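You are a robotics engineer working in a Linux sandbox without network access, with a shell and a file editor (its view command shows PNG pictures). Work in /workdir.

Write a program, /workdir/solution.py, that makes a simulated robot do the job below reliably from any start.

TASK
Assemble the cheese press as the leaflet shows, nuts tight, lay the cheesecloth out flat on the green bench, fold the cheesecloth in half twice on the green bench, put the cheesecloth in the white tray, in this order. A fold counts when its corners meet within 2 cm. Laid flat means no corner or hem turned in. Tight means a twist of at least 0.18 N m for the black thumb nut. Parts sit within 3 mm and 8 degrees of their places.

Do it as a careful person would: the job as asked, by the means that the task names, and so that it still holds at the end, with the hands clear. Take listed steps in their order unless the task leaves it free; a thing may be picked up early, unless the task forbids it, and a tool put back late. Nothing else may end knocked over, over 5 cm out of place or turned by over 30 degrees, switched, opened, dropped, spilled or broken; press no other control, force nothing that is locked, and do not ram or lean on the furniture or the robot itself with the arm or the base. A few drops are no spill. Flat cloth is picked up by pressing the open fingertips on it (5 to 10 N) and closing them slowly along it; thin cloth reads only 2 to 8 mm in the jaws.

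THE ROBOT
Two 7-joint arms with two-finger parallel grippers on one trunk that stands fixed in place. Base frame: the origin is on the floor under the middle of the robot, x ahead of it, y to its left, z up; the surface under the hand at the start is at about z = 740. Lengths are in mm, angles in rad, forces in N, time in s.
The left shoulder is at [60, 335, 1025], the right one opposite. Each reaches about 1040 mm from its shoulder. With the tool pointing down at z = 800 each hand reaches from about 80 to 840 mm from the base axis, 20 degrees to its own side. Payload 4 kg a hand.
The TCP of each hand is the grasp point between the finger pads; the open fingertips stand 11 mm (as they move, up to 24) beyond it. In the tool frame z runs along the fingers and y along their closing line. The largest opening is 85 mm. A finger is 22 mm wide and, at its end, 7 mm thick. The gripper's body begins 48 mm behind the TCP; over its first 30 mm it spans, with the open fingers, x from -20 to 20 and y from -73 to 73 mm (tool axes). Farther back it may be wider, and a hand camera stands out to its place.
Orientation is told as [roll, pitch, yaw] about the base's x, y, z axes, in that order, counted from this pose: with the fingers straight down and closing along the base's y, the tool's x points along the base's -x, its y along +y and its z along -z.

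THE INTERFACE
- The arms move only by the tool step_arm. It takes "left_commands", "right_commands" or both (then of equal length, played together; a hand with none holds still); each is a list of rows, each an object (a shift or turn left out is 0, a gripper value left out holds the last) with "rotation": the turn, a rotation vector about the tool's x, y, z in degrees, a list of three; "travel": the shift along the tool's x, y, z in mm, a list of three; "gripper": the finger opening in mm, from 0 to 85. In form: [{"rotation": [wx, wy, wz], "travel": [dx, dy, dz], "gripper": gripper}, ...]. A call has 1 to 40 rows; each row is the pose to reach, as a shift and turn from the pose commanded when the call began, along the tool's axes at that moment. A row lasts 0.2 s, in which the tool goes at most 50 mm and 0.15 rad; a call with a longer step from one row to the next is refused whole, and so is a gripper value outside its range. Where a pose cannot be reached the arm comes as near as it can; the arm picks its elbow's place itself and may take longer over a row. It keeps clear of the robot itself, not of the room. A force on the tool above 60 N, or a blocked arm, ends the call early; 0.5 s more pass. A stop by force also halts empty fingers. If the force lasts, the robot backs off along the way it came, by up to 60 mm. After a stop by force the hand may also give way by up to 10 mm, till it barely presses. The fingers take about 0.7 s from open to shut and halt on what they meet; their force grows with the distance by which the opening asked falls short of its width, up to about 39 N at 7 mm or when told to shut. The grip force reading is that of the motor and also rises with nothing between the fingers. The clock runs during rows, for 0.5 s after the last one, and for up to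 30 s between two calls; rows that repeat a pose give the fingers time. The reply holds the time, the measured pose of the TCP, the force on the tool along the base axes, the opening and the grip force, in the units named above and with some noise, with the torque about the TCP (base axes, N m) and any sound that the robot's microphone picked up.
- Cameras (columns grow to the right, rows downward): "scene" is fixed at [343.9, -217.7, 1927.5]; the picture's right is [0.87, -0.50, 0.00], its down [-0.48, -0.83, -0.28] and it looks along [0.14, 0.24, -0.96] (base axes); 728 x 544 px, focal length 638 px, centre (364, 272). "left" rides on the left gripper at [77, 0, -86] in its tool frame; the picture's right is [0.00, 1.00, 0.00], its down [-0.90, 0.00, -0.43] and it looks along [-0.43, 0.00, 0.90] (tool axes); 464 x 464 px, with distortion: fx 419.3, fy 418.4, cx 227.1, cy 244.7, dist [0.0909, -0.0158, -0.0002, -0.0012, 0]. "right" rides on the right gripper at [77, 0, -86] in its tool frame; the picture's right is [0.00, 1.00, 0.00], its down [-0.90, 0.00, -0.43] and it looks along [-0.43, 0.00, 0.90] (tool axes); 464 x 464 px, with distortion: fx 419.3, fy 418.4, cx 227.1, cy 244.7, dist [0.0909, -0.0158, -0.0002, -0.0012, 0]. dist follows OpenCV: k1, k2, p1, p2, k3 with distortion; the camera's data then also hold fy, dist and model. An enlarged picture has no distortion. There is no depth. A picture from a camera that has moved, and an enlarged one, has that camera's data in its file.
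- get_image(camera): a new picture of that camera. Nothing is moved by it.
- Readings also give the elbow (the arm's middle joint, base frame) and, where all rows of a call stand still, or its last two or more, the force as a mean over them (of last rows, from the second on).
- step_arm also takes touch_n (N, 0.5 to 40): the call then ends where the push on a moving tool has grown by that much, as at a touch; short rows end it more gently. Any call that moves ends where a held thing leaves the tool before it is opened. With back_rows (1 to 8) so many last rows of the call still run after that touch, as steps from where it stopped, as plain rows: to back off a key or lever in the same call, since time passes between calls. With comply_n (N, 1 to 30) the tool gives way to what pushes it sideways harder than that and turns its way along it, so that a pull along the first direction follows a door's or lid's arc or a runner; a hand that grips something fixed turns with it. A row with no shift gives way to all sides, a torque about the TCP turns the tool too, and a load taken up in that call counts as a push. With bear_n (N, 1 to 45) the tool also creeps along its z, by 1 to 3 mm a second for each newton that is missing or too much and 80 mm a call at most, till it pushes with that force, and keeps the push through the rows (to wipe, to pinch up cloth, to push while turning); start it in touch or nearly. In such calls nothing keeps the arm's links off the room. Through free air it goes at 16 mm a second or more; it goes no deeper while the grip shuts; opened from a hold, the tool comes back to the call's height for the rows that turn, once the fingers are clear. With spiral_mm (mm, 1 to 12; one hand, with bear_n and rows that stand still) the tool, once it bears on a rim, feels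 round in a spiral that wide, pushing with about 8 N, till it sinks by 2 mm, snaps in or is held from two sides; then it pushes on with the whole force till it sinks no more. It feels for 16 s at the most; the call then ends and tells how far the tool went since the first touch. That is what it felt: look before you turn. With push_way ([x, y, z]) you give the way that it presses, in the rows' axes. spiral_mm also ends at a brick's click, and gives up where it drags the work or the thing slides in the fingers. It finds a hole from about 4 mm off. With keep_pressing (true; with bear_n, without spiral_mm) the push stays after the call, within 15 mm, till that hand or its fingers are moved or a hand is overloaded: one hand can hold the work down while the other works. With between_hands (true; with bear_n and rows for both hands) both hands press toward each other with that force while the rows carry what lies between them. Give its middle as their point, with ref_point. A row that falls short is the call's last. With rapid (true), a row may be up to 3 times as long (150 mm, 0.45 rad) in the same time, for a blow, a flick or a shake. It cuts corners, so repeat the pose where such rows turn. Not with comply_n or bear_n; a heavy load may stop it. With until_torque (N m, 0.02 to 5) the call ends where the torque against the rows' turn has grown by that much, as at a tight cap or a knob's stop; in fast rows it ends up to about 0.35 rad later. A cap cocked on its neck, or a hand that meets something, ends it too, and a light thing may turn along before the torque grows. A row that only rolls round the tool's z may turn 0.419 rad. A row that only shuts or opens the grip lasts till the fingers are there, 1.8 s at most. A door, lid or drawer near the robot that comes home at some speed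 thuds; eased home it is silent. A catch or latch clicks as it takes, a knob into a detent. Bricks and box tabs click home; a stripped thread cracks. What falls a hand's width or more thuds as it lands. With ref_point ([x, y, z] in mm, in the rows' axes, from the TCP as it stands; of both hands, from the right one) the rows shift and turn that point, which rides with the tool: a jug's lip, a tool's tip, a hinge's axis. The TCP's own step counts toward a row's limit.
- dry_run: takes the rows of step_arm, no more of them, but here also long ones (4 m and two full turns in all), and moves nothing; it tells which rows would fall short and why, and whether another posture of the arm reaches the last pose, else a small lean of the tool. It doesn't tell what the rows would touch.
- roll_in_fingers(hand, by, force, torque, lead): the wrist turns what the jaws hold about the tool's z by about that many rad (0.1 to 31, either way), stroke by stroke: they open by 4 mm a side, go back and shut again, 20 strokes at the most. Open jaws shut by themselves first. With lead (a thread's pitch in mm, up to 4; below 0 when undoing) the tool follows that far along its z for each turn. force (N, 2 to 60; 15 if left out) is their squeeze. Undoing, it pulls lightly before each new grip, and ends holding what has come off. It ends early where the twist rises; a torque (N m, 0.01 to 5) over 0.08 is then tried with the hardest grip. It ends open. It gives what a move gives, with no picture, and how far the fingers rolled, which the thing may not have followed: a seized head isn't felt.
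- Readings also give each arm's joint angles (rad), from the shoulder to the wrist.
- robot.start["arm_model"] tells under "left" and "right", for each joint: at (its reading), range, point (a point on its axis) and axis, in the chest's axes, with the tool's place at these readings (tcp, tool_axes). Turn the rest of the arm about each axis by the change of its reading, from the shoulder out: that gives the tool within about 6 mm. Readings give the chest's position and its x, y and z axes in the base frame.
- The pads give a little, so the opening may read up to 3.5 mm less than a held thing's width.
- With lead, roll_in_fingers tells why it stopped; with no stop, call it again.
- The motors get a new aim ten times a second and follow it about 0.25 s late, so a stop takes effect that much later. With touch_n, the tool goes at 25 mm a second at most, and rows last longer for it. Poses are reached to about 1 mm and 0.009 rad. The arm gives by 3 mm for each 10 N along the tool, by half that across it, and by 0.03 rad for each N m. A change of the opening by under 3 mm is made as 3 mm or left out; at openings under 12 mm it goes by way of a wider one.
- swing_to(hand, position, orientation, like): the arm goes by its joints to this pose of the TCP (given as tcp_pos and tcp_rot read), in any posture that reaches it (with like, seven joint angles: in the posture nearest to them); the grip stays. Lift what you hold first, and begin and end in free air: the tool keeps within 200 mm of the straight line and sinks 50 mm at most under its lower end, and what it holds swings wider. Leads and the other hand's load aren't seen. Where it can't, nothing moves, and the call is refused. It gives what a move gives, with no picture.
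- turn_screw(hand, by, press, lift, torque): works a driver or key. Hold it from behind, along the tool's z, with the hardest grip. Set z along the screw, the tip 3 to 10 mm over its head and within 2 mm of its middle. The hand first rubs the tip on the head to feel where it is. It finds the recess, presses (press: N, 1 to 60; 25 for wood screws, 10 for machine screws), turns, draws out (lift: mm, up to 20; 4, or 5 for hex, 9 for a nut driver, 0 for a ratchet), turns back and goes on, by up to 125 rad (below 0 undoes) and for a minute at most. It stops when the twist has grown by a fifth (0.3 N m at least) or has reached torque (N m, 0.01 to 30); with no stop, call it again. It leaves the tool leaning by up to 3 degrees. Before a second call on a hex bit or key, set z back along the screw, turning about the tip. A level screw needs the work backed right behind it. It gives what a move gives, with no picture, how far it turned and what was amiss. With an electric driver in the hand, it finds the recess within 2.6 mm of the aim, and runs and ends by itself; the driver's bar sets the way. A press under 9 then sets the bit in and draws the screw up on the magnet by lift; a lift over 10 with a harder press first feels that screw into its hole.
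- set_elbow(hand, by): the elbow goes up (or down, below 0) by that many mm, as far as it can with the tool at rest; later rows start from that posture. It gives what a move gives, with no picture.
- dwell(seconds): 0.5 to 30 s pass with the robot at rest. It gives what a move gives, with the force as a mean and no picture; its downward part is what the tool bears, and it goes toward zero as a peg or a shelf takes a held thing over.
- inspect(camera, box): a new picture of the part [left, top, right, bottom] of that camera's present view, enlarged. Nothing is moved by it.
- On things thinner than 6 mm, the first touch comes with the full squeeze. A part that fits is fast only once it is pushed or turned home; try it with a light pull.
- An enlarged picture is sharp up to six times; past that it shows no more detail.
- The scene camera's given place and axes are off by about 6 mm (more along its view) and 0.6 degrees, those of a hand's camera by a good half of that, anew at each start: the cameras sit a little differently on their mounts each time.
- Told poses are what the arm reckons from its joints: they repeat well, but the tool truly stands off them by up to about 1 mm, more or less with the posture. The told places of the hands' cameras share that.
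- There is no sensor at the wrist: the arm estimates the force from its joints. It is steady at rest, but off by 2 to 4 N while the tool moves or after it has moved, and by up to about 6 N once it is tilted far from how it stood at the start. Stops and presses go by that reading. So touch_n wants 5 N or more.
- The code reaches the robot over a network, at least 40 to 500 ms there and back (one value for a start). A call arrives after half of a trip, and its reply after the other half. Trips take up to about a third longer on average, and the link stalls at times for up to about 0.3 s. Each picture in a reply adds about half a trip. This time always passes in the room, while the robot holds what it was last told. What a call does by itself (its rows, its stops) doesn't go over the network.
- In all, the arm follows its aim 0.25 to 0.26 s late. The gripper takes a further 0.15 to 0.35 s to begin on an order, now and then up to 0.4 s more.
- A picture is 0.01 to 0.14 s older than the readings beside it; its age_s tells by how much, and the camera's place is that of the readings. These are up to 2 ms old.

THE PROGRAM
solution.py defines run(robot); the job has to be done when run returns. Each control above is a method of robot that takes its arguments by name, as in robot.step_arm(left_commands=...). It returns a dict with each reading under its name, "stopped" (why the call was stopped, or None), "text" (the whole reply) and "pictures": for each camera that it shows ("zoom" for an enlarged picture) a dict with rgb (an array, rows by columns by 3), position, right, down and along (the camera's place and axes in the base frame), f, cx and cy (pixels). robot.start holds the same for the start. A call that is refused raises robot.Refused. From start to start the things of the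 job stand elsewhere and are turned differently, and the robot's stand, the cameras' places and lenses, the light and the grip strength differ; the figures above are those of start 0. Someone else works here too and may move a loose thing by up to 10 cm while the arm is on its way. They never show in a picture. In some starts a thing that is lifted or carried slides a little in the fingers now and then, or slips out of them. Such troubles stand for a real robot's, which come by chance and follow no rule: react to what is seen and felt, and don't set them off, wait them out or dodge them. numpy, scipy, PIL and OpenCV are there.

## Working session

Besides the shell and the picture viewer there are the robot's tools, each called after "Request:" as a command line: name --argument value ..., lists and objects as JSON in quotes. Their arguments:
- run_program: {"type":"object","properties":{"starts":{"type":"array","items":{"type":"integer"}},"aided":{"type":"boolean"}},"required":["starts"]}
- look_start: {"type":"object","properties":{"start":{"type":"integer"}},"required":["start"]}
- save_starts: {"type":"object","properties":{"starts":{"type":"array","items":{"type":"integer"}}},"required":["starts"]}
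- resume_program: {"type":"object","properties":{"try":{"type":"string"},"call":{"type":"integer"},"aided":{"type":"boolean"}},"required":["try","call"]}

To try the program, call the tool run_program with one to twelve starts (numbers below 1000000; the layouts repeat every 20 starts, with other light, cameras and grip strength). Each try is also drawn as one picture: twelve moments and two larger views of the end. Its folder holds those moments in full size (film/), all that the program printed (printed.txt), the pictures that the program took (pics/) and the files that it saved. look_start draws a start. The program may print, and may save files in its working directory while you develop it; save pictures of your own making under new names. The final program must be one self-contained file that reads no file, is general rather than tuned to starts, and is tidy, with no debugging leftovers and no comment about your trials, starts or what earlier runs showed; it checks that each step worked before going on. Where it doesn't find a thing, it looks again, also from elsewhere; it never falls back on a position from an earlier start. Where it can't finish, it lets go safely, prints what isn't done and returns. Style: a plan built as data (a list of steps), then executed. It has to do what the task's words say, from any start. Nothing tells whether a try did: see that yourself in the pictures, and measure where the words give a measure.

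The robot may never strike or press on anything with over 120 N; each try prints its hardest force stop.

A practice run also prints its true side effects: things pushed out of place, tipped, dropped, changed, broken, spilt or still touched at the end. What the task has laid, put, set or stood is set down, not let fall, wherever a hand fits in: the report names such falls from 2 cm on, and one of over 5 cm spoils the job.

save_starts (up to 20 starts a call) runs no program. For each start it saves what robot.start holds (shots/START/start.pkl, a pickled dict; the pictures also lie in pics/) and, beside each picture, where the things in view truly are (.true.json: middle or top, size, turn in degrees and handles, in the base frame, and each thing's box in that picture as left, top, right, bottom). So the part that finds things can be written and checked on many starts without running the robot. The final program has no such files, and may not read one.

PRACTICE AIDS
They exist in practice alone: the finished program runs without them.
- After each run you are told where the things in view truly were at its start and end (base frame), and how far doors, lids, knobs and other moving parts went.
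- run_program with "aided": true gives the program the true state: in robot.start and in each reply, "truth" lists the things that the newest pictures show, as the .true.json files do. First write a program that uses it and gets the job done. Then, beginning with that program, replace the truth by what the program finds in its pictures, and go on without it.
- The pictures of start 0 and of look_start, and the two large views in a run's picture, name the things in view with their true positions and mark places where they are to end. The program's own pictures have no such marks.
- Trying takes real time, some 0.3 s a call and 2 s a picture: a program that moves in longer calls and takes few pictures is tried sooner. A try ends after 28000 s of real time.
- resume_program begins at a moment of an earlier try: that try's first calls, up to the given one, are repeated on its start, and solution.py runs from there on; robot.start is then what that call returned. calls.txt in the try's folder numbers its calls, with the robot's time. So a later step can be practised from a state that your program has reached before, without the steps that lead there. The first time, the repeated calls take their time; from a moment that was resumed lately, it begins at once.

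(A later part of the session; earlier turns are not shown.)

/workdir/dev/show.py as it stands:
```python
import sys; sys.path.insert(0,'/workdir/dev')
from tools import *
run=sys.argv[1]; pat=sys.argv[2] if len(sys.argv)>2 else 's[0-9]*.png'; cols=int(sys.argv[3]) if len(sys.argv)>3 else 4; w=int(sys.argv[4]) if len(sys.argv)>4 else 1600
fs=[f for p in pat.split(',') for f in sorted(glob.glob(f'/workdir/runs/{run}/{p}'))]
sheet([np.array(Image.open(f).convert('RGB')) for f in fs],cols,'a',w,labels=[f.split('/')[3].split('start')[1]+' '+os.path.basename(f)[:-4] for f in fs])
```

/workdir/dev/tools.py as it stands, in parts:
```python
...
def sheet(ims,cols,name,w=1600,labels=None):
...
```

Request:
run_program --starts '[35,55,75,95,115,135,155]' --aided true

```text
start 35: the program ran to its end; ended at 57 s after 28 calls; force stops 0; side effects: none; picture: runs/007_start35/film.png
truly, at the start (base frame, mm): cheese press base middle [602.0, 333.0, 810.0], turned 13.0 degrees; cheese hoop middle [368.0, 473.0, 775.0], turned 126.0 degrees; wooden follower middle [390.0, 350.0, 784.0], turned -90.0 degrees; press bar middle [280.0, 410.0, 766.0], turned -90.0 degrees; black thumb nut middle [455.0, 239.0, 753.0], turned 79.0 degrees; black thumb nut middle [401.0, 242.0, 757.0], turned 103.0 degrees; cheesecloth middle [404.0, 48.0, 749.0], its own corners [[528.0, -50.0, 741.0], [552.0, 120.0, 741.0], [261.0, 140.0, 741.0], [279.0, -79.0, 741.0]], 58% lying open; green bench top [613.0, -70.0, 740.0], turned -90.0 degrees; cloth tray top [527.0, -281.0, 744.0], turned -94.0 degrees; white tray middle [527.0, -281.0, 755.0], turned -94.0 degrees; press parts board middle [350.0, 375.0, 748.0], turned -90.0 degrees; cheese press leaflet middle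 [881.0, 36.0, 873.0], turned -95.0 degrees
truly, at the end (base frame, mm): cheese press base middle [602.0, 333.0, 810.0], turned 13.0 degrees; cheese hoop middle [368.0, 473.0, 775.0], turned 126.0 degrees; wooden follower middle [390.0, 350.0, 784.0], turned -90.0 degrees; press bar middle [280.0, 410.0, 766.0], turned -90.0 degrees; black thumb nut middle [455.0, 239.0, 753.0], turned 79.0 degrees; black thumb nut middle [401.0, 242.0, 757.0], turned 103.0 degrees; cheesecloth middle [363.0, 60.0, 745.0], its own corners [[527.0, 40.0, 741.0], [280.0, 191.0, 754.0], [248.0, 187.0, 742.0], [297.0, -122.0, 741.0]], 60% lying open; green bench top [613.0, -70.0, 740.0], turned -90.0 degrees; cloth tray top [527.0, -281.0, 744.0], turned -94.0 degrees; press parts board middle [350.0, 375.0, 748.0], turned -90.0 degrees; brown shorts middle [611.0, -532.0, 772.0], its own corners (two of the hem, then the upper outer ends) [[568.0, -493.0, 741.0], [588.0, -600.0, 741.0], [616.0, -611.0, 763.0], [525.0, -500.0, 741.0]], the middle of its top edge [624.0, -612.0, 791.0], 21% lying open; white tray middle [527.0, -281.0, 755.0], turned -94.0 degrees
/workdir/runs/007_start35
variant d 30 4 0 12
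   cloth [[528, -50, 741], [552, 120, 741], [261, 140, 741], [279, -79, 741]] top 786.0 open 0.58
press t 12.4 l: [282.4 130.5 764.5] F[0.3 0.9 6.1] gap 29.9 grip 0.0 r: [297.4 -63.1 764.6] F[-0.2 -0.8  6.2] gap 29.6 grip 0.7 
shut t 14.6 l: [296.4 133.7 765. ] F[-0.1 -1.   8.1] gap 1.7 grip 22.1 r: [311.6 -61.4 765.2] F[-1.6 -0.8  7.8] gap 1.2 grip 22.8 
hang t 20.3 l: [ 621.2  169.3 1072.3] F[-0.1 -1.3  0.8] gap 1.7 grip 22.6 r: [ 620.8  -99.4 1071.4] F[ 0.1 -0.2  1.7] gap 1.2 grip 22.7 
   cloth [[590, -90, 749], [619, 180, 762], [619, 180, 1048], [603, -114, 1041]] top 1060.0 open 0.12
laid t 25.7 l: [275.7 169.1 766.2] F[ 0.1 -1.   0.8] gap 1.7 grip 22.6 r: [275.2 -99.9 765.6] F[-0.3  0.7  0.2] gap 0.0 grip 18.4 stopped in row 23 (right hand): the held thing left the tool; the commanded pose is now the measured one
   cloth [[594, -90, 741], [555, 215, 741], [252, 185, 744], [287, -120, 741]] top 753.0 open 0.97
press t 39.7 l: [538.5 199.3 764.8] F[-0.4  2.1  6.5] gap 29.9 grip 1.3 r: [573.6 -77.7 764.2] F[-1.  -1.2  6. ] gap 30.4 grip 0.9 
shut t 42.0 l: [524.2 197.  765.2] F[ 2.2 -1.1  7.7] gap 1.7 grip 22.7 r: [560.9 -78.3 764.8] F[2.5 0.4 7. ] gap 0.0 grip 19.1 
over t 47.7 l: [289.6 175.  804.6] F[ 0.9 -0.9 -0.3] gap 1.7 grip 22.7 r: [ 317.  -102.3  788.1] F[1.4 0.1 1.5] gap 0.0 grip 18.5 
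   cloth [[527, 40, 741], [300, 181, 768], [249, 187, 743], [297, -122, 741]] top 795.0 open 0.59
   cloth [[527, 40, 741], [280, 191, 754], [248, 187, 742], [297, -122, 741]] top 771.0 open 0.6

start 55: the program ran to its end; ended at 68 s after 28 calls; force stops 0; side effects: none; picture: runs/007_start55/film.png
truly, at the start (base frame, mm): cheese press base middle [602.0, 333.0, 810.0], turned 13.0 degrees; cheese hoop middle [368.0, 473.0, 775.0], turned 126.0 degrees; wooden follower middle [390.0, 350.0, 784.0], turned -90.0 degrees; press bar middle [280.0, 410.0, 766.0], turned -90.0 degrees; black thumb nut middle [455.0, 240.0, 753.0], turned 79.0 degrees; black thumb nut middle [401.0, 242.0, 757.0], turned 103.0 degrees; cheesecloth middle [404.0, 48.0, 749.0], its own corners [[528.0, -50.0, 741.0], [552.0, 120.0, 741.0], [261.0, 140.0, 741.0], [279.0, -79.0, 741.0]], 58% lying open; green bench top [613.0, -70.0, 740.0], turned -90.0 degrees; cloth tray top [527.0, -281.0, 744.0], turned -94.0 degrees; white tray middle [527.0, -281.0, 755.0], turned -94.0 degrees; press parts board middle [350.0, 375.0, 748.0], turned -90.0 degrees
truly, at the end (base frame, mm): cheese press base middle [602.0, 333.0, 810.0], turned 13.0 degrees; cheese hoop middle [368.0, 473.0, 775.0], turned 126.0 degrees; wooden follower middle [390.0, 350.0, 784.0], turned -90.0 degrees; press bar middle [280.0, 410.0, 766.0], turned -90.0 degrees; black thumb nut middle [455.0, 240.0, 753.0], turned 79.0 degrees; black thumb nut middle [401.0, 242.0, 757.0], turned 103.0 degrees; cheesecloth middle [382.0, 50.0, 744.0], its own corners [[548.0, -49.0, 741.0], [421.0, 209.0, 750.0], [249.0, 193.0, 742.0], [262.0, -96.0, 758.0]], 73% lying open; green bench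 top [613.0, -70.0, 740.0], turned -90.0 degrees; cloth tray top [527.0, -281.0, 744.0], turned -94.0 degrees; brown shorts middle [611.0, -532.0, 772.0], its own corners (two of the hem, then the upper outer ends) [[568.0, -493.0, 741.0], [588.0, -599.0, 741.0], [616.0, -611.0, 763.0], [525.0, -500.0, 741.0]], the middle of its top edge [625.0, -612.0, 791.0], 21% lying open; white tray middle [527.0, -281.0, 755.0], turned -94.0 degrees; press parts board middle [350.0, 375.0, 748.0], turned -90.0 degrees
/workdir/runs/007_start55
variant d 30 4 0.8 12
   cloth [[528, -50, 741], [552, 120, 741], [261, 140, 741], [279, -79, 741]] top 786.0 open 0.58
press t 13.2 l: [283.1 130.4 765.1] F[0.2 0.1 6.4] gap 30.4 grip 0.1 r: [297.  -63.7 765. ] F[-0.6 -0.2  6.8] gap 30.4 grip 0.4 
shut t 15.8 l: [296.6 133.9 765.7] F[-3.1 -0.9  8.1] gap 2.0 grip 21.0 r: [311.1 -62.4 765.4] F[-3.7 -1.1  6.7] gap 2.8 grip 3.0 
hang t 22.8 l: [ 620.6  167.4 1073. ] F[-1.3  0.   1. ] gap 2.0 grip 20.7 r: [ 619.6 -100.2 1074.6] F[-0.6  0.1  2.1] gap 1.6 grip 20.9 
   cloth [[604, -102, 769], [648, 168, 769], [620, 180, 1046], [599, -95, 1043]] top 1071.0 open 0.12
laid t 29.2 l: [275.5 169.8 766.1] F[ 1.3 -0.5  3.3] gap 2.0 grip 20.9 r: [275.6 -99.2 767.2] F[-0.3  0.7  2.9] gap 1.6 grip 20.9 
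   cloth [[556, -127, 741], [560, 185, 741], [259, 192, 744], [254, -91, 750]] top 753.0 open 0.95
press t 46.8 l: [542.3 172.1 764.1] F[-1.2  1.1  6.5] gap 30.0 grip 0.4 r: [ 537.7 -112.4  764.7] F[-3.2  0.7  6.5] gap 30.0 grip 1.1 
shut t 49.3 l: [528.5 172.4 764.8] F[ 2.2 -1.2  6.9] gap 5.6 grip 2.4 r: [ 524.4 -110.3  765.4] F[0.8 2.1 6.5] gap 0.0 grip 12.7 
over t 54.0 l: [399.2 175.8 878.4] F[-0.6  0.  -0.6] gap 1.6 grip 20.9 r: [379.5 -93.1 874.4] F[ 0.5 -0.1 -0.1] gap 0.0 grip 13.1 
   cloth [[547, -47, 741], [412, 191, 850], [248, 193, 742], [262, -96, 757]] top 863.0 open 0.72
   cloth [[548, -49, 741], [421, 209, 750], [249, 193, 742], [262, -96, 758]] top 767.0 open 0.73

start 75: the program ran to its end; ended at 55 s after 28 calls; force stops 0; side effects: none; picture: runs/007_start75/film.png
truly, at the start (base frame, mm): cheese press base middle [602.0, 333.0, 810.0], turned 13.0 degrees; cheese hoop middle [368.0, 473.0, 775.0], turned 126.0 degrees; wooden follower middle [390.0, 350.0, 784.0], turned -90.0 degrees; press bar middle [280.0, 410.0, 766.0], turned -90.0 degrees; black thumb nut middle [455.0, 239.0, 753.0], turned 79.0 degrees; black thumb nut middle [401.0, 242.0, 757.0], turned 103.0 degrees; cheesecloth middle [404.0, 48.0, 749.0], its own corners [[528.0, -50.0, 741.0], [552.0, 120.0, 741.0], [261.0, 140.0, 741.0], [279.0, -79.0, 741.0]], 58% lying open; green bench top [613.0, -70.0, 740.0], turned -90.0 degrees; cloth tray top [527.0, -281.0, 744.0], turned -94.0 degrees; press parts board middle [350.0, 375.0, 748.0], turned -90.0 degrees; white tray middle [527.0, -281.0, 755.0], turned -94.0 degrees
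truly, at the end (base frame, mm): cheese press base middle [602.0, 333.0, 810.0], turned 13.0 degrees; cheese hoop middle [368.0, 473.0, 775.0], turned 126.0 degrees; wooden follower middle [390.0, 350.0, 784.0], turned -90.0 degrees; press bar middle [280.0, 410.0, 766.0], turned -90.0 degrees; black thumb nut middle [455.0, 239.0, 753.0], turned 79.0 degrees; black thumb nut middle [401.0, 242.0, 757.0], turned 103.0 degrees; cheesecloth middle [322.0, 36.0, 744.0], its own corners [[323.0, -118.0, 743.0], [288.0, 188.0, 749.0], [271.0, 196.0, 741.0], [261.0, -105.0, 741.0]], 43% lying open; green bench top [613.0, -70.0, 740.0], turned -90.0 degrees; cloth tray top [527.0, -281.0, 744.0], turned -94.0 degrees; press parts board middle [350.0, 375.0, 748.0], turned -90.0 degrees; brown shorts middle [611.0, -532.0, 772.0], its own corners (two of the hem, then the upper outer ends) [[568.0, -493.0, 741.0], [588.0, -600.0, 741.0], [616.0, -611.0, 763.0], [525.0, -500.0, 741.0]], the middle of its top edge [624.0, -612.0, 791.0], 21% lying open
/workdir/runs/007_start75
variant s 30 4 0 12
   cloth [[528, -50, 741], [552, 120, 741], [261, 140, 741], [279, -79, 741]] top 786.0 open 0.58
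press t 12.2 l: [282.6 130.9 764.6] F[-1.5  0.3  6.3] gap 29.6 grip 0.1 r: [297.1 -63.6 764.9] F[ 0.3 -1.7  6.9] gap 29.6 grip 0.4 
shut t 14.4 l: [295.9 133.8 765.3] F[-4.   0.   6.8] gap 8.0 grip 20.5 r: [311.  -61.9 765.5] F[-2.7 -0.2  7.5] gap 2.8 grip 4.4 
hang t 20.1 l: [ 620.7  168.8 1071.6] F[ 0.1 -0.8  0.4] gap 1.6 grip 41.2 r: [ 618.7  -97.4 1074.3] F[ 0.3 -1.1  2.2] gap 1.6 grip 41.2 
   cloth [[592, -109, 766], [621, 163, 760], [621, 187, 1046], [599, -97, 1042]] top 1054.0 open 0.17
laid t 25.6 l: [279.7 168.3 770.2] F[ 3.8 -0.3 14.6] gap 1.6 grip 40.9 r: [276.  -98.5 767.4] F[ 2.5 -1.   4.1] gap 1.6 grip 41.0 
   cloth [[557, -137, 741], [567, 173, 741], [275, 192, 751], [276, -107, 741]] top 761.0 open 0.92
press t 39.8 l: [554.5 155.3 764.5] F[-2.5  0.   7.3] gap 29.6 grip 0.1 r: [ 544.9 -116.   764.7] F[-0.1 -1.6  6.4] gap 30.4 grip 0.0 
shut t 41.9 l: [554.8 141.3 764.9] F[-1.4  0.9  6.8] gap 1.6 grip 40.9 r: [ 545.7 -102.   765.2] F[ 0.  -3.2  6.9] gap 1.6 grip 40.7 
over t 47.4 l: [284.6 156.7 802.9] F[ 0.5 -0.7 -0.8] gap 1.2 grip 41.4 r: [304.8 -74.7 815.1] F[ 0.3 -2.1  0.9] gap 1.6 grip 40.6 
   cloth [[317, -77, 790], [267, 173, 768], [272, 196, 741], [265, -107, 741]] top 795.0 open 0.43
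   cloth [[323, -118, 743], [288, 188, 749], [271, 196, 741], [261, -105, 741]] top 765.0 open 0.43

start 95: the program ran to its end; ended at 70 s after 28 calls; force stops 0; side effects: none; picture: runs/007_start95/film.png
truly, at the start (base frame, mm): cheese press base middle [602.0, 333.0, 810.0], turned 13.0 degrees; cheese hoop middle [368.0, 473.0, 775.0], turned 126.0 degrees; wooden follower middle [390.0, 350.0, 784.0], turned -90.0 degrees; press bar middle [280.0, 410.0, 766.0], turned -90.0 degrees; black thumb nut middle [455.0, 240.0, 753.0], turned 79.0 degrees; black thumb nut middle [401.0, 242.0, 757.0], turned 103.0 degrees; cheesecloth middle [404.0, 48.0, 749.0], its own corners [[528.0, -50.0, 741.0], [552.0, 120.0, 741.0], [261.0, 140.0, 741.0], [279.0, -79.0, 741.0]], 58% lying open; green bench top [613.0, -70.0, 740.0], turned -90.0 degrees; cloth tray top [527.0, -281.0, 744.0], turned -94.0 degrees; press parts board middle [350.0, 375.0, 748.0], turned -90.0 degrees; white tray middle [527.0, -281.0, 755.0], turned -94.0 degrees
truly, at the end (base frame, mm): cheese press base middle [602.0, 333.0, 810.0], turned 13.0 degrees; cheese hoop middle [368.0, 473.0, 775.0], turned 126.0 degrees; wooden follower middle [390.0, 350.0, 784.0], turned -90.0 degrees; press bar middle [280.0, 410.0, 766.0], turned -90.0 degrees; black thumb nut middle [455.0, 240.0, 753.0], turned 79.0 degrees; black thumb nut middle [401.0, 242.0, 757.0], turned 103.0 degrees; cheesecloth middle [351.0, 39.0, 744.0], its own corners [[422.0, -113.0, 741.0], [386.0, 194.0, 746.0], [259.0, 187.0, 741.0], [269.0, -90.0, 741.0]], 49% lying open; green bench top [613.0, -70.0, 740.0], turned -90.0 degrees; cloth tray top [527.0, -281.0, 744.0], turned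 -94.0 degrees; brown shorts middle [611.0, -532.0, 772.0], its own corners (two of the hem, then the upper outer ends) [[568.0, -493.0, 741.0], [588.0, -599.0, 741.0], [616.0, -611.0, 763.0], [525.0, -500.0, 741.0]], the middle of its top edge [625.0, -612.0, 791.0], 21% lying open; press parts board middle [350.0, 375.0, 748.0], turned -90.0 degrees; white tray middle [527.0, -281.0, 755.0], turned -94.0 degrees
/workdir/runs/007_start95
variant s 30 4 0.9 12
   cloth [[528, -50, 741], [552, 120, 741], [261, 140, 741], [279, -79, 741]] top 786.0 open 0.58
press t 13.7 l: [282.5 130.4 764.7] F[-1.4 -1.8  6.5] gap 30.5 grip 0.2 r: [297.1 -63.6 764.7] F[ 3.  -0.2  7. ] gap 30.5 grip 0.5 
shut t 16.3 l: [295.9 133.6 765.4] F[-2.2 -0.8  7.3] gap 1.9 grip 4.8 r: [311.7 -62.  765.2] F[ 0.9 -0.4  6.8] gap 2.7 grip 6.5 
hang t 22.9 l: [ 620.7  170.9 1070.9] F[-0.5 -2.  -0.4] gap 1.9 grip 5.7 r: [ 620.7  -98.7 1071.8] F[-0.  -0.9  2.1] gap 1.9 grip 2.4 
   cloth [[625, -90, 761], [657, 174, 761], [618, 183, 1046], [607, -86, 1042]] top 1058.0 open 0.15
laid t 30.0 l: [276.3 169.  765.5] F[ 1.8 -1.4  3.6] gap 1.9 grip 5.4 r: [275.4 -99.8 766.4] F[ 3.  -3.   1.5] gap 1.6 grip 41.7 
   cloth [[557, -128, 741], [562, 181, 741], [262, 188, 741], [268, -84, 741]] top 755.0 open 0.93
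press t 46.7 l: [549.6 163.7 764.9] F[-3.5 -0.2  7. ] gap 30.5 grip 0.4 r: [ 544.  -108.5  764.6] F[-1.3 -0.   6.8] gap 30.5 grip 0.2 
shut t 49.7 l: [549.9 148.  765.5] F[ 0.2 -0.3  6.4] gap 1.6 grip 41.9 r: [545.2 -94.5 765.2] F[ 0.  -1.6  7.6] gap 1.6 grip 42.4 
over t 56.5 l: [367.  152.7 872.2] F[-0.3 -1.1 -3. ] gap 1.6 grip 41.9 r: [369.  -66.9 870.8] F[ 1.1 -2.   2. ] gap 1.6 grip 42.1 
   cloth [[393, -69, 857], [378, 170, 836], [259, 188, 741], [269, -90, 741]] top 857.0 open 0.48
   cloth [[422, -113, 741], [386, 194, 746], [259, 187, 741], [269, -90, 741]] top 766.0 open 0.49

start 115: the program ran to its end; ended at 54 s after 28 calls; force stops 0; side effects: none; picture: runs/007_start115/film.png
truly, at the start (base frame, mm): cheese press base middle [602.0, 333.0, 810.0], turned 13.0 degrees; cheese hoop middle [368.0, 473.0, 775.0], turned 126.0 degrees; wooden follower middle [390.0, 350.0, 784.0], turned -90.0 degrees; press bar middle [280.0, 410.0, 766.0], turned -90.0 degrees; black thumb nut middle [455.0, 240.0, 753.0], turned 79.0 degrees; black thumb nut middle [401.0, 242.0, 757.0], turned 103.0 degrees; cheesecloth middle [404.0, 48.0, 749.0], its own corners [[528.0, -50.0, 741.0], [552.0, 120.0, 741.0], [261.0, 140.0, 741.0], [279.0, -79.0, 741.0]], 58% lying open; green bench top [613.0, -70.0, 740.0], turned -90.0 degrees; cloth tray top [527.0, -281.0, 744.0], turned -94.0 degrees; press parts board middle [350.0, 375.0, 748.0], turned -90.0 degrees; white tray middle [527.0, -281.0, 755.0], turned -94.0 degrees
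truly, at the end (base frame, mm): cheese press base middle [602.0, 333.0, 810.0], turned 13.0 degrees; cheese hoop middle [368.0, 473.0, 775.0], turned 126.0 degrees; wooden follower middle [390.0, 350.0, 784.0], turned -90.0 degrees; press bar middle [280.0, 410.0, 766.0], turned -90.0 degrees; black thumb nut middle [455.0, 240.0, 753.0], turned 79.0 degrees; black thumb nut middle [401.0, 242.0, 757.0], turned 103.0 degrees; cheesecloth middle [379.0, 6.0, 745.0], its own corners [[372.0, -137.0, 749.0], [548.0, 53.0, 741.0], [267.0, 183.0, 742.0], [278.0, -118.0, 741.0]], 67% lying open; green bench top [613.0, -70.0, 740.0], turned -90.0 degrees; cloth tray top [527.0, -281.0, 744.0], turned -94.0 degrees; brown shorts middle [611.0, -532.0, 772.0], its own corners (two of the hem, then the upper outer ends) [[568.0, -493.0, 741.0], [588.0, -599.0, 741.0], [616.0, -611.0, 763.0], [525.0, -500.0, 741.0]], the middle of its top edge [625.0, -612.0, 791.0], 21% lying open; press parts board middle [350.0, 375.0, 748.0], turned -90.0 degrees; white tray middle [527.0, -281.0, 755.0], turned -94.0 degrees
/workdir/runs/007_start115
variant d 30 -6 0.8 12
   cloth [[528, -50, 741], [552, 120, 741], [261, 140, 741], [279, -79, 741]] top 786.0 open 0.58
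press t 12.3 l: [273.1 128.6 764.4] F[-1.1  1.7  6.2] gap 30.0 grip 1.1 r: [286.9 -64.3 764.3] F[-0.1 -2.1  5.7] gap 30.5 grip 0.7 
shut t 15.0 l: [286.9 131.2 765. ] F[-3.2  0.7  7.6] gap 1.7 grip 28.7 r: [301.1 -62.7 765.2] F[-3.3 -1.   8.2] gap 1.9 grip 9.6 
hang t 20.2 l: [ 620.7  167.1 1073.3] F[-0.7 -1.7 -0.5] gap 1.7 grip 28.2 r: [ 620.8  -96.3 1074.1] F[-0.9  2.5  1.2] gap 1.9 grip 9.0 
   cloth [[589, -98, 769], [616, 149, 767], [618, 178, 1048], [613, -107, 1039]] top 1060.0 open 0.11
laid t 25.7 l: [277.7 167.6 767. ] F[ 1.4 -2.8  0. ] gap 1.7 grip 29.1 r: [277.1 -97.4 767.4] F[ 2.7  3.5 -1.3] gap 1.9 grip 9.8 
   cloth [[557, -126, 741], [561, 170, 741], [264, 181, 741], [275, -114, 743]] top 762.0 open 0.87
press t 39.9 l: [553.1 156.5 764.5] F[-1.3  1.1  7. ] gap 30.5 grip 1.6 r: [ 549.4 -111.5  764.5] F[-1.4 -1.4  6.8] gap 30.5 grip 1.2 
shut t 42.1 l: [539.7 157.1 765.1] F[3.  0.2 7.3] gap 0.0 grip 14.1 r: [ 536.  -110.8  765.1] F[ 2.4 -1.6  6.2] gap 1.7 grip 28.8 
over t 46.3 l: [362.5 163.6 871.4] F[0.8 1.2 0.7] gap 0.0 grip 14.0 r: [ 356.8 -103.5  866.5] F[ 1.1 -2.5  0.8] gap 1.7 grip 28.7 
   cloth [[368, -96, 844], [548, 52, 741], [267, 183, 742], [278, -118, 741]] top 861.0 open 0.63
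   cloth [[372, -137, 749], [548, 53, 741], [267, 183, 742], [278, -118, 741]] top 769.0 open 0.67

start 135: the program ran to its end; ended at 59 s after 28 calls; force stops 0; side effects: none; picture: runs/007_start135/film.png
truly, at the start (base frame, mm): cheese press base middle [602.0, 333.0, 810.0], turned 13.0 degrees; cheese hoop middle [368.0, 473.0, 775.0], turned 126.0 degrees; wooden follower middle [390.0, 350.0, 784.0], turned -90.0 degrees; press bar middle [280.0, 410.0, 766.0], turned -90.0 degrees; black thumb nut middle [455.0, 239.0, 753.0], turned 79.0 degrees; black thumb nut middle [401.0, 242.0, 757.0], turned 103.0 degrees; cheesecloth middle [404.0, 48.0, 749.0], its own corners [[528.0, -50.0, 741.0], [552.0, 120.0, 741.0], [261.0, 140.0, 741.0], [279.0, -79.0, 741.0]], 58% lying open; green bench top [613.0, -70.0, 740.0], turned -90.0 degrees; cloth tray top [527.0, -281.0, 744.0], turned -94.0 degrees; press parts board middle [350.0, 375.0, 748.0], turned -90.0 degrees; white tray middle [527.0, -281.0, 755.0], turned -94.0 degrees
truly, at the end (base frame, mm): cheese press base middle [602.0, 333.0, 810.0], turned 13.0 degrees; cheese hoop middle [368.0, 473.0, 775.0], turned 126.0 degrees; wooden follower middle [390.0, 350.0, 784.0], turned -90.0 degrees; press bar middle [280.0, 410.0, 766.0], turned -90.0 degrees; black thumb nut middle [455.0, 239.0, 753.0], turned 79.0 degrees; black thumb nut middle [401.0, 242.0, 757.0], turned 103.0 degrees; cheesecloth middle [368.0, 20.0, 746.0], its own corners [[301.0, -119.0, 756.0], [539.0, 59.0, 741.0], [267.0, 182.0, 741.0], [281.0, -114.0, 741.0]], 60% lying open; green bench top [613.0, -70.0, 740.0], turned -90.0 degrees; cloth tray top [527.0, -281.0, 744.0], turned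 -94.0 degrees; press parts board middle [350.0, 375.0, 748.0], turned -90.0 degrees; brown shorts middle [611.0, -532.0, 772.0], its own corners (two of the hem, then the upper outer ends) [[568.0, -493.0, 741.0], [588.0, -600.0, 741.0], [616.0, -611.0, 763.0], [525.0, -500.0, 741.0]], the middle of its top edge [624.0, -612.0, 791.0], 21% lying open; white tray middle [527.0, -281.0, 755.0], turned -94.0 degrees
/workdir/runs/007_start135
variant d 30 -6 0 25
   cloth [[528, -50, 741], [552, 120, 741], [261, 140, 741], [279, -79, 741]] top 786.0 open 0.58
press t 12.3 l: [273.1 128.1 764.5] F[-0.8 -0.7  6.5] gap 29.9 grip 0.5 r: [287.2 -64.  764.4] F[ 0.7 -0.1  6.8] gap 30.4 grip 0.3 
shut t 14.7 l: [286.2 131.3 765.3] F[-3.4 -2.   7. ] gap 1.5 grip 3.3 r: [301.  -62.9 765. ] F[-1.7 -0.7  7.1] gap 2.0 grip 5.3 
hang t 20.5 l: [ 621.7  169.1 1072.4] F[-1.2 -1.1 -0.3] gap 1.5 grip 4.1 r: [ 619.8  -98.2 1072.7] F[ 0.7 -0.8 -0.1] gap 2.0 grip 5.5 
   cloth [[599, -115, 772], [607, 140, 746], [618, 179, 1047], [611, -106, 1038]] top 1063.0 open 0.12
laid t 26.5 l: [276.5 169.5 765.8] F[ 1.4 -1.1 -0.5] gap 1.5 grip 4.2 r: [276.1 -98.9 765.4] F[ 1.3 -0.2  1.4] gap 2.0 grip 5.2 
   cloth [[528, -145, 741], [575, 163, 741], [268, 180, 741], [284, -113, 741]] top 767.0 open 0.88
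press t 40.5 l: [566.1 150.7 764.8] F[-1.5 -0.1  6.8] gap 29.9 grip 1.4 r: [ 522.3 -130.3  764.3] F[-0.5 -1.5  6.7] gap 30.4 grip 0.6 
shut t 42.8 l: [552.5 150.7 765.4] F[ 1.4 -1.8  5.8] gap 0.0 grip 29.2 r: [ 509.2 -128.7  764.9] F[ 3.8 -0.9  5.5] gap 2.0 grip 35.5 
over t 48.7 l: [287.9 166.8 794.8] F[-0.7 -0.4  0.1] gap 0.0 grip 29.0 r: [ 303.2 -100.6  784.6] F[0.9 0.  0.1] gap 2.0 grip 35.2 
   cloth [[302, -116, 770], [539, 59, 741], [267, 182, 741], [282, -114, 741]] top 773.0 open 0.59
   cloth [[301, -119, 756], [539, 59, 741], [267, 182, 741], [281, -114, 741]] top 773.0 open 0.6

start 155: the program ran to its end; ended at 53 s after 28 calls; force stops 0; side effects: none; picture: runs/007_start155/film.png
truly, at the start (base frame, mm): cheese press base middle [602.0, 333.0, 810.0], turned 13.0 degrees; cheese hoop middle [368.0, 473.0, 775.0], turned 126.0 degrees; wooden follower middle [390.0, 350.0, 784.0], turned -90.0 degrees; press bar middle [280.0, 410.0, 766.0], turned -90.0 degrees; black thumb nut middle [455.0, 239.0, 753.0], turned 79.0 degrees; black thumb nut middle [401.0, 242.0, 757.0], turned 103.0 degrees; cheesecloth middle [404.0, 48.0, 749.0], its own corners [[528.0, -50.0, 741.0], [552.0, 120.0, 741.0], [261.0, 140.0, 741.0], [279.0, -79.0, 741.0]], 58% lying open; green bench top [613.0, -70.0, 740.0], turned -90.0 degrees; cloth tray top [527.0, -281.0, 744.0], turned -94.0 degrees; press parts board middle [350.0, 375.0, 748.0], turned -90.0 degrees; white tray middle [527.0, -281.0, 755.0], turned -94.0 degrees
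truly, at the end (base frame, mm): cheese press base middle [602.0, 333.0, 810.0], turned 13.0 degrees; cheese hoop middle [368.0, 473.0, 775.0], turned 126.0 degrees; wooden follower middle [390.0, 350.0, 784.0], turned -90.0 degrees; press bar middle [280.0, 410.0, 766.0], turned -90.0 degrees; black thumb nut middle [455.0, 239.0, 753.0], turned 79.0 degrees; black thumb nut middle [401.0, 242.0, 757.0], turned 103.0 degrees; cheesecloth middle [405.0, 49.0, 748.0], its own corners [[531.0, -57.0, 742.0], [554.0, 115.0, 741.0], [262.0, 141.0, 741.0], [277.0, -78.0, 741.0]], 59% lying open; green bench top [613.0, -70.0, 740.0], turned -90.0 degrees; cloth tray top [527.0, -281.0, 744.0], turned -94.0 degrees; press parts board middle [350.0, 375.0, 748.0], turned -90.0 degrees; brown shorts middle [611.0, -532.0, 772.0], its own corners (two of the hem, then the upper outer ends) [[568.0, -493.0, 741.0], [588.0, -600.0, 741.0], [616.0, -611.0, 763.0], [525.0, -500.0, 741.0]], the middle of its top edge [624.0, -612.0, 791.0], 21% lying open; white tray middle [527.0, -281.0, 755.0], turned -94.0 degrees
/workdir/runs/007_start155
variant d 20 0 0 12
   cloth [[528, -50, 741], [552, 120, 741], [261, 140, 741], [279, -79, 741]] top 786.0 open 0.58
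press t 12.5 l: [273.6 129.1 764.9] F[ 0.1 -0.5  7.1] gap 20.4 grip 0.1 r: [287.4 -64.5 765.2] F[0.3 0.  6.4] gap 19.9 grip 0.1 
shut t 14.7 l: [282.9 130.8 764.8] F[-2.6 -0.1  6.9] gap 0.0 grip 2.8 r: [296.6 -63.2 764.7] F[-1.4  0.8  7.8] gap 0.0 grip 2.2 
hang t 19.9 l: [ 620.3  168.8 1074.6] F[1.1 0.8 0.8] gap 0.0 grip 3.2 r: [ 619.5  -98.8 1074.8] F[ 0.3  0.3 -0. ] gap 0.0 grip 1.4 
   cloth [[528, -50, 741], [552, 120, 741], [262, 141, 741], [277, -78, 741]] top 786.0 open 0.58
laid t 25.5 l: [274.9 169.1 767.5] F[ 1.1 -1.  -0.3] gap 0.0 grip 3.0 r: [274.6 -99.5 767.7] F[-0.6  0.  -1.2] gap 0.0 grip 1.8 
   cloth [[528, -50, 741], [552, 120, 741], [262, 141, 741], [277, -78, 741]] top 786.0 open 0.58
press t 41.0 l: [540.2 106.2 765. ] F[-1.3  0.9  6. ] gap 20.4 grip 0.9 r: [520.3 -36.2 765.4] F[-0.8 -1.5  6. ] gap 20.4 grip 1.3 
shut t 43.1 l: [531.9 105.5 765. ] F[2.7 0.1 6.3] gap 0.0 grip 5.3 r: [512.5 -35.7 765.9] F[ 2.4 -0.3  7. ] gap 7.6 grip 13.3 
over t 44.5 l: [522.5 106.3 795.9] F[0.7 0.  0.4] gap 0.0 grip 4.7 r: [502.8 -37.3 795.6] F[ 0.5  0.4 -0.7] gap 1.7 grip 23.0 stopped in row 3 (left hand): the held thing left the tool; the commanded pose is now the measured one
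   cloth [[522, -60, 769], [554, 115, 741], [262, 141, 741], [277, -78, 741]] top 783.0 open 0.58
   cloth [[531, -57, 742], [554, 115, 741], [262, 141, 741], [277, -78, 741]] top 783.0 open 0.59
```

```bash
cd /workdir; for n in 35 55 75 95 115 135 155; do grep -h "variant\|cloth\|work\|Error\|Trouble" runs/007_start$n/printed.txt | cut -c1-200; done; python3 dev/show.py '007*' '*flat*,*fold1*' 5 1800
```

```text
/workdir/runs/007_start35
variant d 30 4 0 12
   cloth [[528, -50, 741], [552, 120, 741], [261, 140, 741], [279, -79, 741]] top 786.0 open 0.58
   cloth [[590, -90, 749], [619, 180, 762], [619, 180, 1048], [603, -114, 1041]] top 1060.0 open 0.12
   cloth [[594, -90, 741], [555, 215, 741], [252, 185, 744], [287, -120, 741]] top 753.0 open 0.97
   cloth [[527, 40, 741], [300, 181, 768], [249, 187, 743], [297, -122, 741]] top 795.0 open 0.59
   cloth [[527, 40, 741], [280, 191, 754], [248, 187, 742], [297, -122, 741]] top 771.0 open 0.6
/workdir/runs/007_start55
variant d 30 4 0.8 12
   cloth [[528, -50, 741], [552, 120, 741], [261, 140, 741], [279, -79, 741]] top 786.0 open 0.58
   cloth [[604, -102, 769], [648, 168, 769], [620, 180, 1046], [599, -95, 1043]] top 1071.0 open 0.12
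   cloth [[556, -127, 741], [560, 185, 741], [259, 192, 744], [254, -91, 750]] top 753.0 open 0.95
   cloth [[547, -47, 741], [412, 191, 850], [248, 193, 742], [262, -96, 757]] top 863.0 open 0.72
   cloth [[548, -49, 741], [421, 209, 750], [249, 193, 742], [262, -96, 758]] top 767.0 open 0.73
/workdir/runs/007_start75
variant s 30 4 0 12
   cloth [[528, -50, 741], [552, 120, 741], [261, 140, 741], [279, -79, 741]] top 786.0 open 0.58
   cloth [[592, -109, 766], [621, 163, 760], [621, 187, 1046], [599, -97, 1042]] top 1054.0 open 0.17
   cloth [[557, -137, 741], [567, 173, 741], [275, 192, 751], [276, -107, 741]] top 761.0 open 0.92
   cloth [[317, -77, 790], [267, 173, 768], [272, 196, 741], [265, -107, 741]] top 795.0 open 0.43
   cloth [[323, -118, 743], [288, 188, 749], [271, 196, 741], [261, -105, 741]] top 765.0 open 0.43
/workdir/runs/007_start95
variant s 30 4 0.9 12
   cloth [[528, -50, 741], [552, 120, 741], [261, 140, 741], [279, -79, 741]] top 786.0 open 0.58
   cloth [[625, -90, 761], [657, 174, 761], [618, 183, 1046], [607, -86, 1042]] top 1058.0 open 0.15
   cloth [[557, -128, 741], [562, 181, 741], [262, 188, 741], [268, -84, 741]] top 755.0 open 0.93
   cloth [[393, -69, 857], [378, 170, 836], [259, 188, 741], [269, -90, 741]] top 857.0 open 0.48
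   cloth [[422, -113, 741], [386, 194, 746], [259, 187, 741], [269, -90, 741]] top 766.0 open 0.49
/workdir/runs/007_start115
variant d 30 -6 0.8 12
   cloth [[528, -50, 741], [552, 120, 741], [261, 140, 741], [279, -79, 741]] top 786.0 open 0.58
   cloth [[589, -98, 769], [616, 149, 767], [618, 178, 1048], [613, -107, 1039]] top 1060.0 open 0.11
   cloth [[557, -126, 741], [561, 170, 741], [264, 181, 741], [275, -114, 743]] top 762.0 open 0.87
   cloth [[368, -96, 844], [548, 52, 741], [267, 183, 742], [278, -118, 741]] top 861.0 open 0.63
   cloth [[372, -137, 749], [548, 53, 741], [267, 183, 742], [278, -118, 741]] top 769.0 open 0.67
/workdir/runs/007_start135
variant d 30 -6 0 25
   cloth [[528, -50, 741], [552, 120, 741], [261, 140, 741], [279, -79, 741]] top 786.0 open 0.58
   cloth [[599, -115, 772], [607, 140, 746], [618, 179, 1047], [611, -106, 1038]] top 1063.0 open 0.12
   cloth [[528, -145, 741], [575, 163, 741], [268, 180, 741], [284, -113, 741]] top 767.0 open 0.88
   cloth [[302, -116, 770], [539, 59, 741], [267, 182, 741], [282, -114, 741]] top 773.0 open 0.59
   cloth [[301, -119, 756], [539, 59, 741], [267, 182, 741], [281, -114, 741]] top 773.0 open 0.6
/workdir/runs/007_start155
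variant d 20 0 0 12
   cloth [[528, -50, 741], [552, 120, 741], [261, 140, 741], [279, -79, 741]] top 786.0 open 0.58
   cloth [[528, -50, 741], [552, 120, 741], [262, 141, 741], [277, -78, 741]] top 786.0 open 0.58
   cloth [[528, -50, 741], [552, 120, 741], [262, 141, 741], [277, -78, 741]] top 786.0 open 0.58
   cloth [[522, -60, 769], [554, 115, 741], [262, 141, 741], [277, -78, 741]] top 783.0 open 0.58
   cloth [[531, -57, 742], [554, 115, 741], [262, 141, 741], [277, -78, 741]] top 783.0 open 0.59
```

View /workdir/v/a.png

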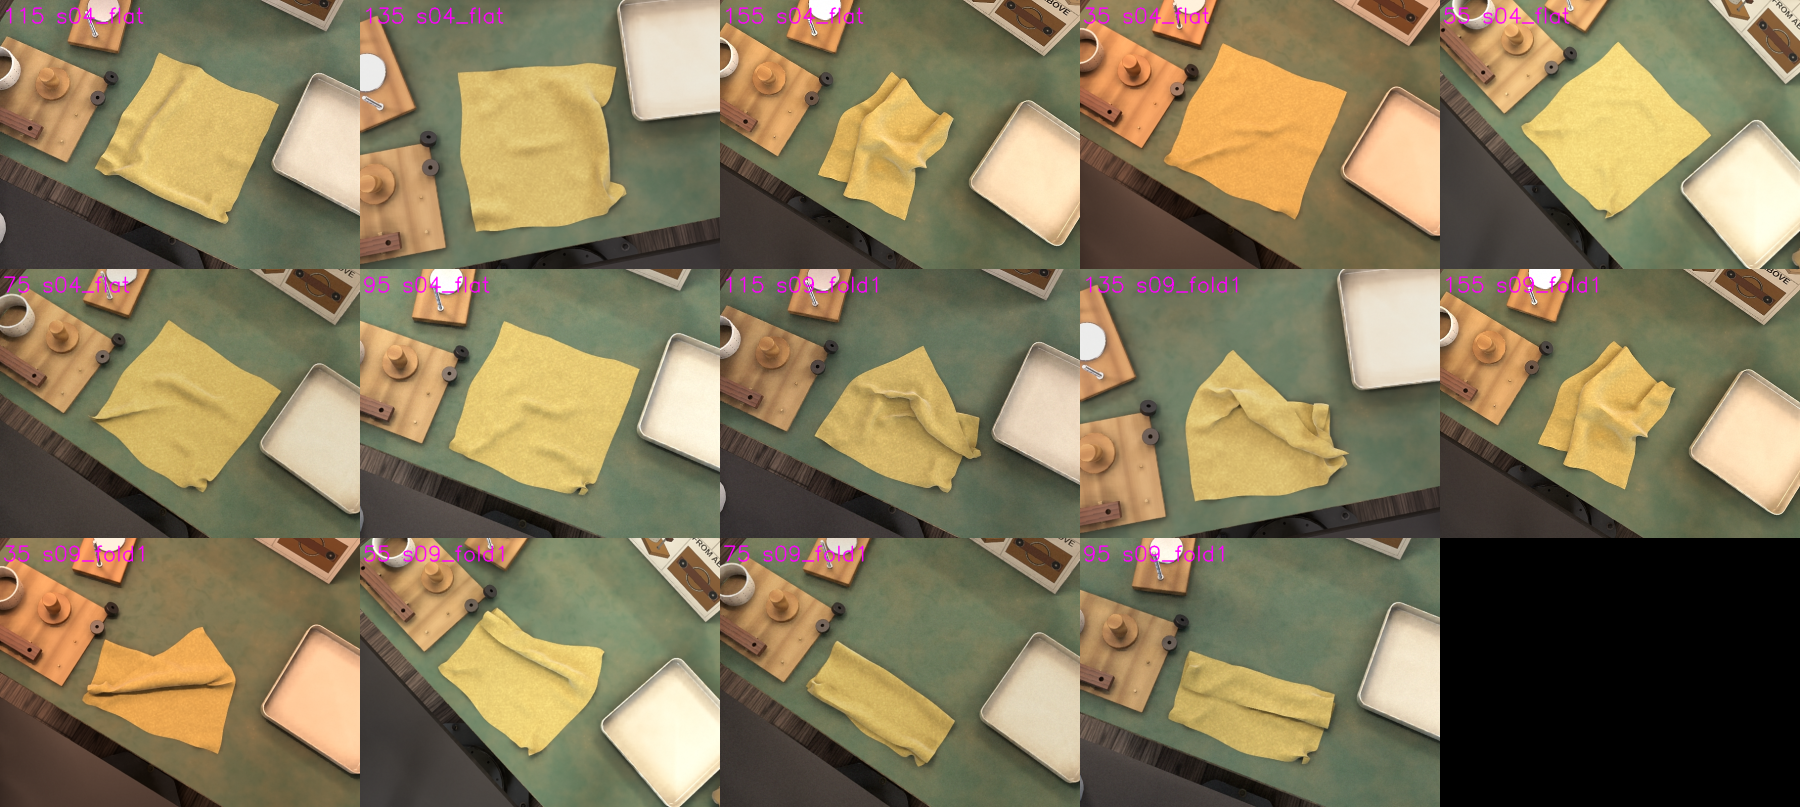

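```bash
cd /workdir; python3 - <<'EOF'
import sys; sys.path.insert(0,'dev')
from tools import *
ims=[];lab=[]
for n in (55,75,135):
    for f in ('s01_pinch','s03_laid','s05_pinch','s06_over','s08_open'):
        a=np.array(Image.open(f'runs/007_start{n}/{f}.png')); ims.append(a[130:464,65:399]); lab.append(f'{n} {f}')
sheet(ims,5,'a',1600,lab)
EOF
cat runs/007_start75/calls.txt | tr '\n' ';'
```

```text
1 7.8 s step_arm;2 9.7 s step_arm;3 10.7 s step_arm;4 12.2 s step_arm;5 14.4 s step_arm;6 14.4 s get_image;7 16.1 s step_arm;8 20.1 s step_arm;9 20.1 s inspect;10 25.6 s step_arm;11 25.7 s get_image;12 28.9 s step_arm;13 32.1 s step_arm;14 32.1 s inspect;15 35.7 s step_arm;16 37.3 s step_arm;17 38.2 s step_arm;18 39.8 s step_arm;19 41.9 s step_arm;20 42.0 s get_image;21 47.4 s step_arm;22 47.4 s get_image;23 47.7 s inspect;24 50.0 s step_arm;25 50.0 s get_image;26 51.6 s step_arm;27 55.4 s step_arm;28 55.4 s inspect;
```

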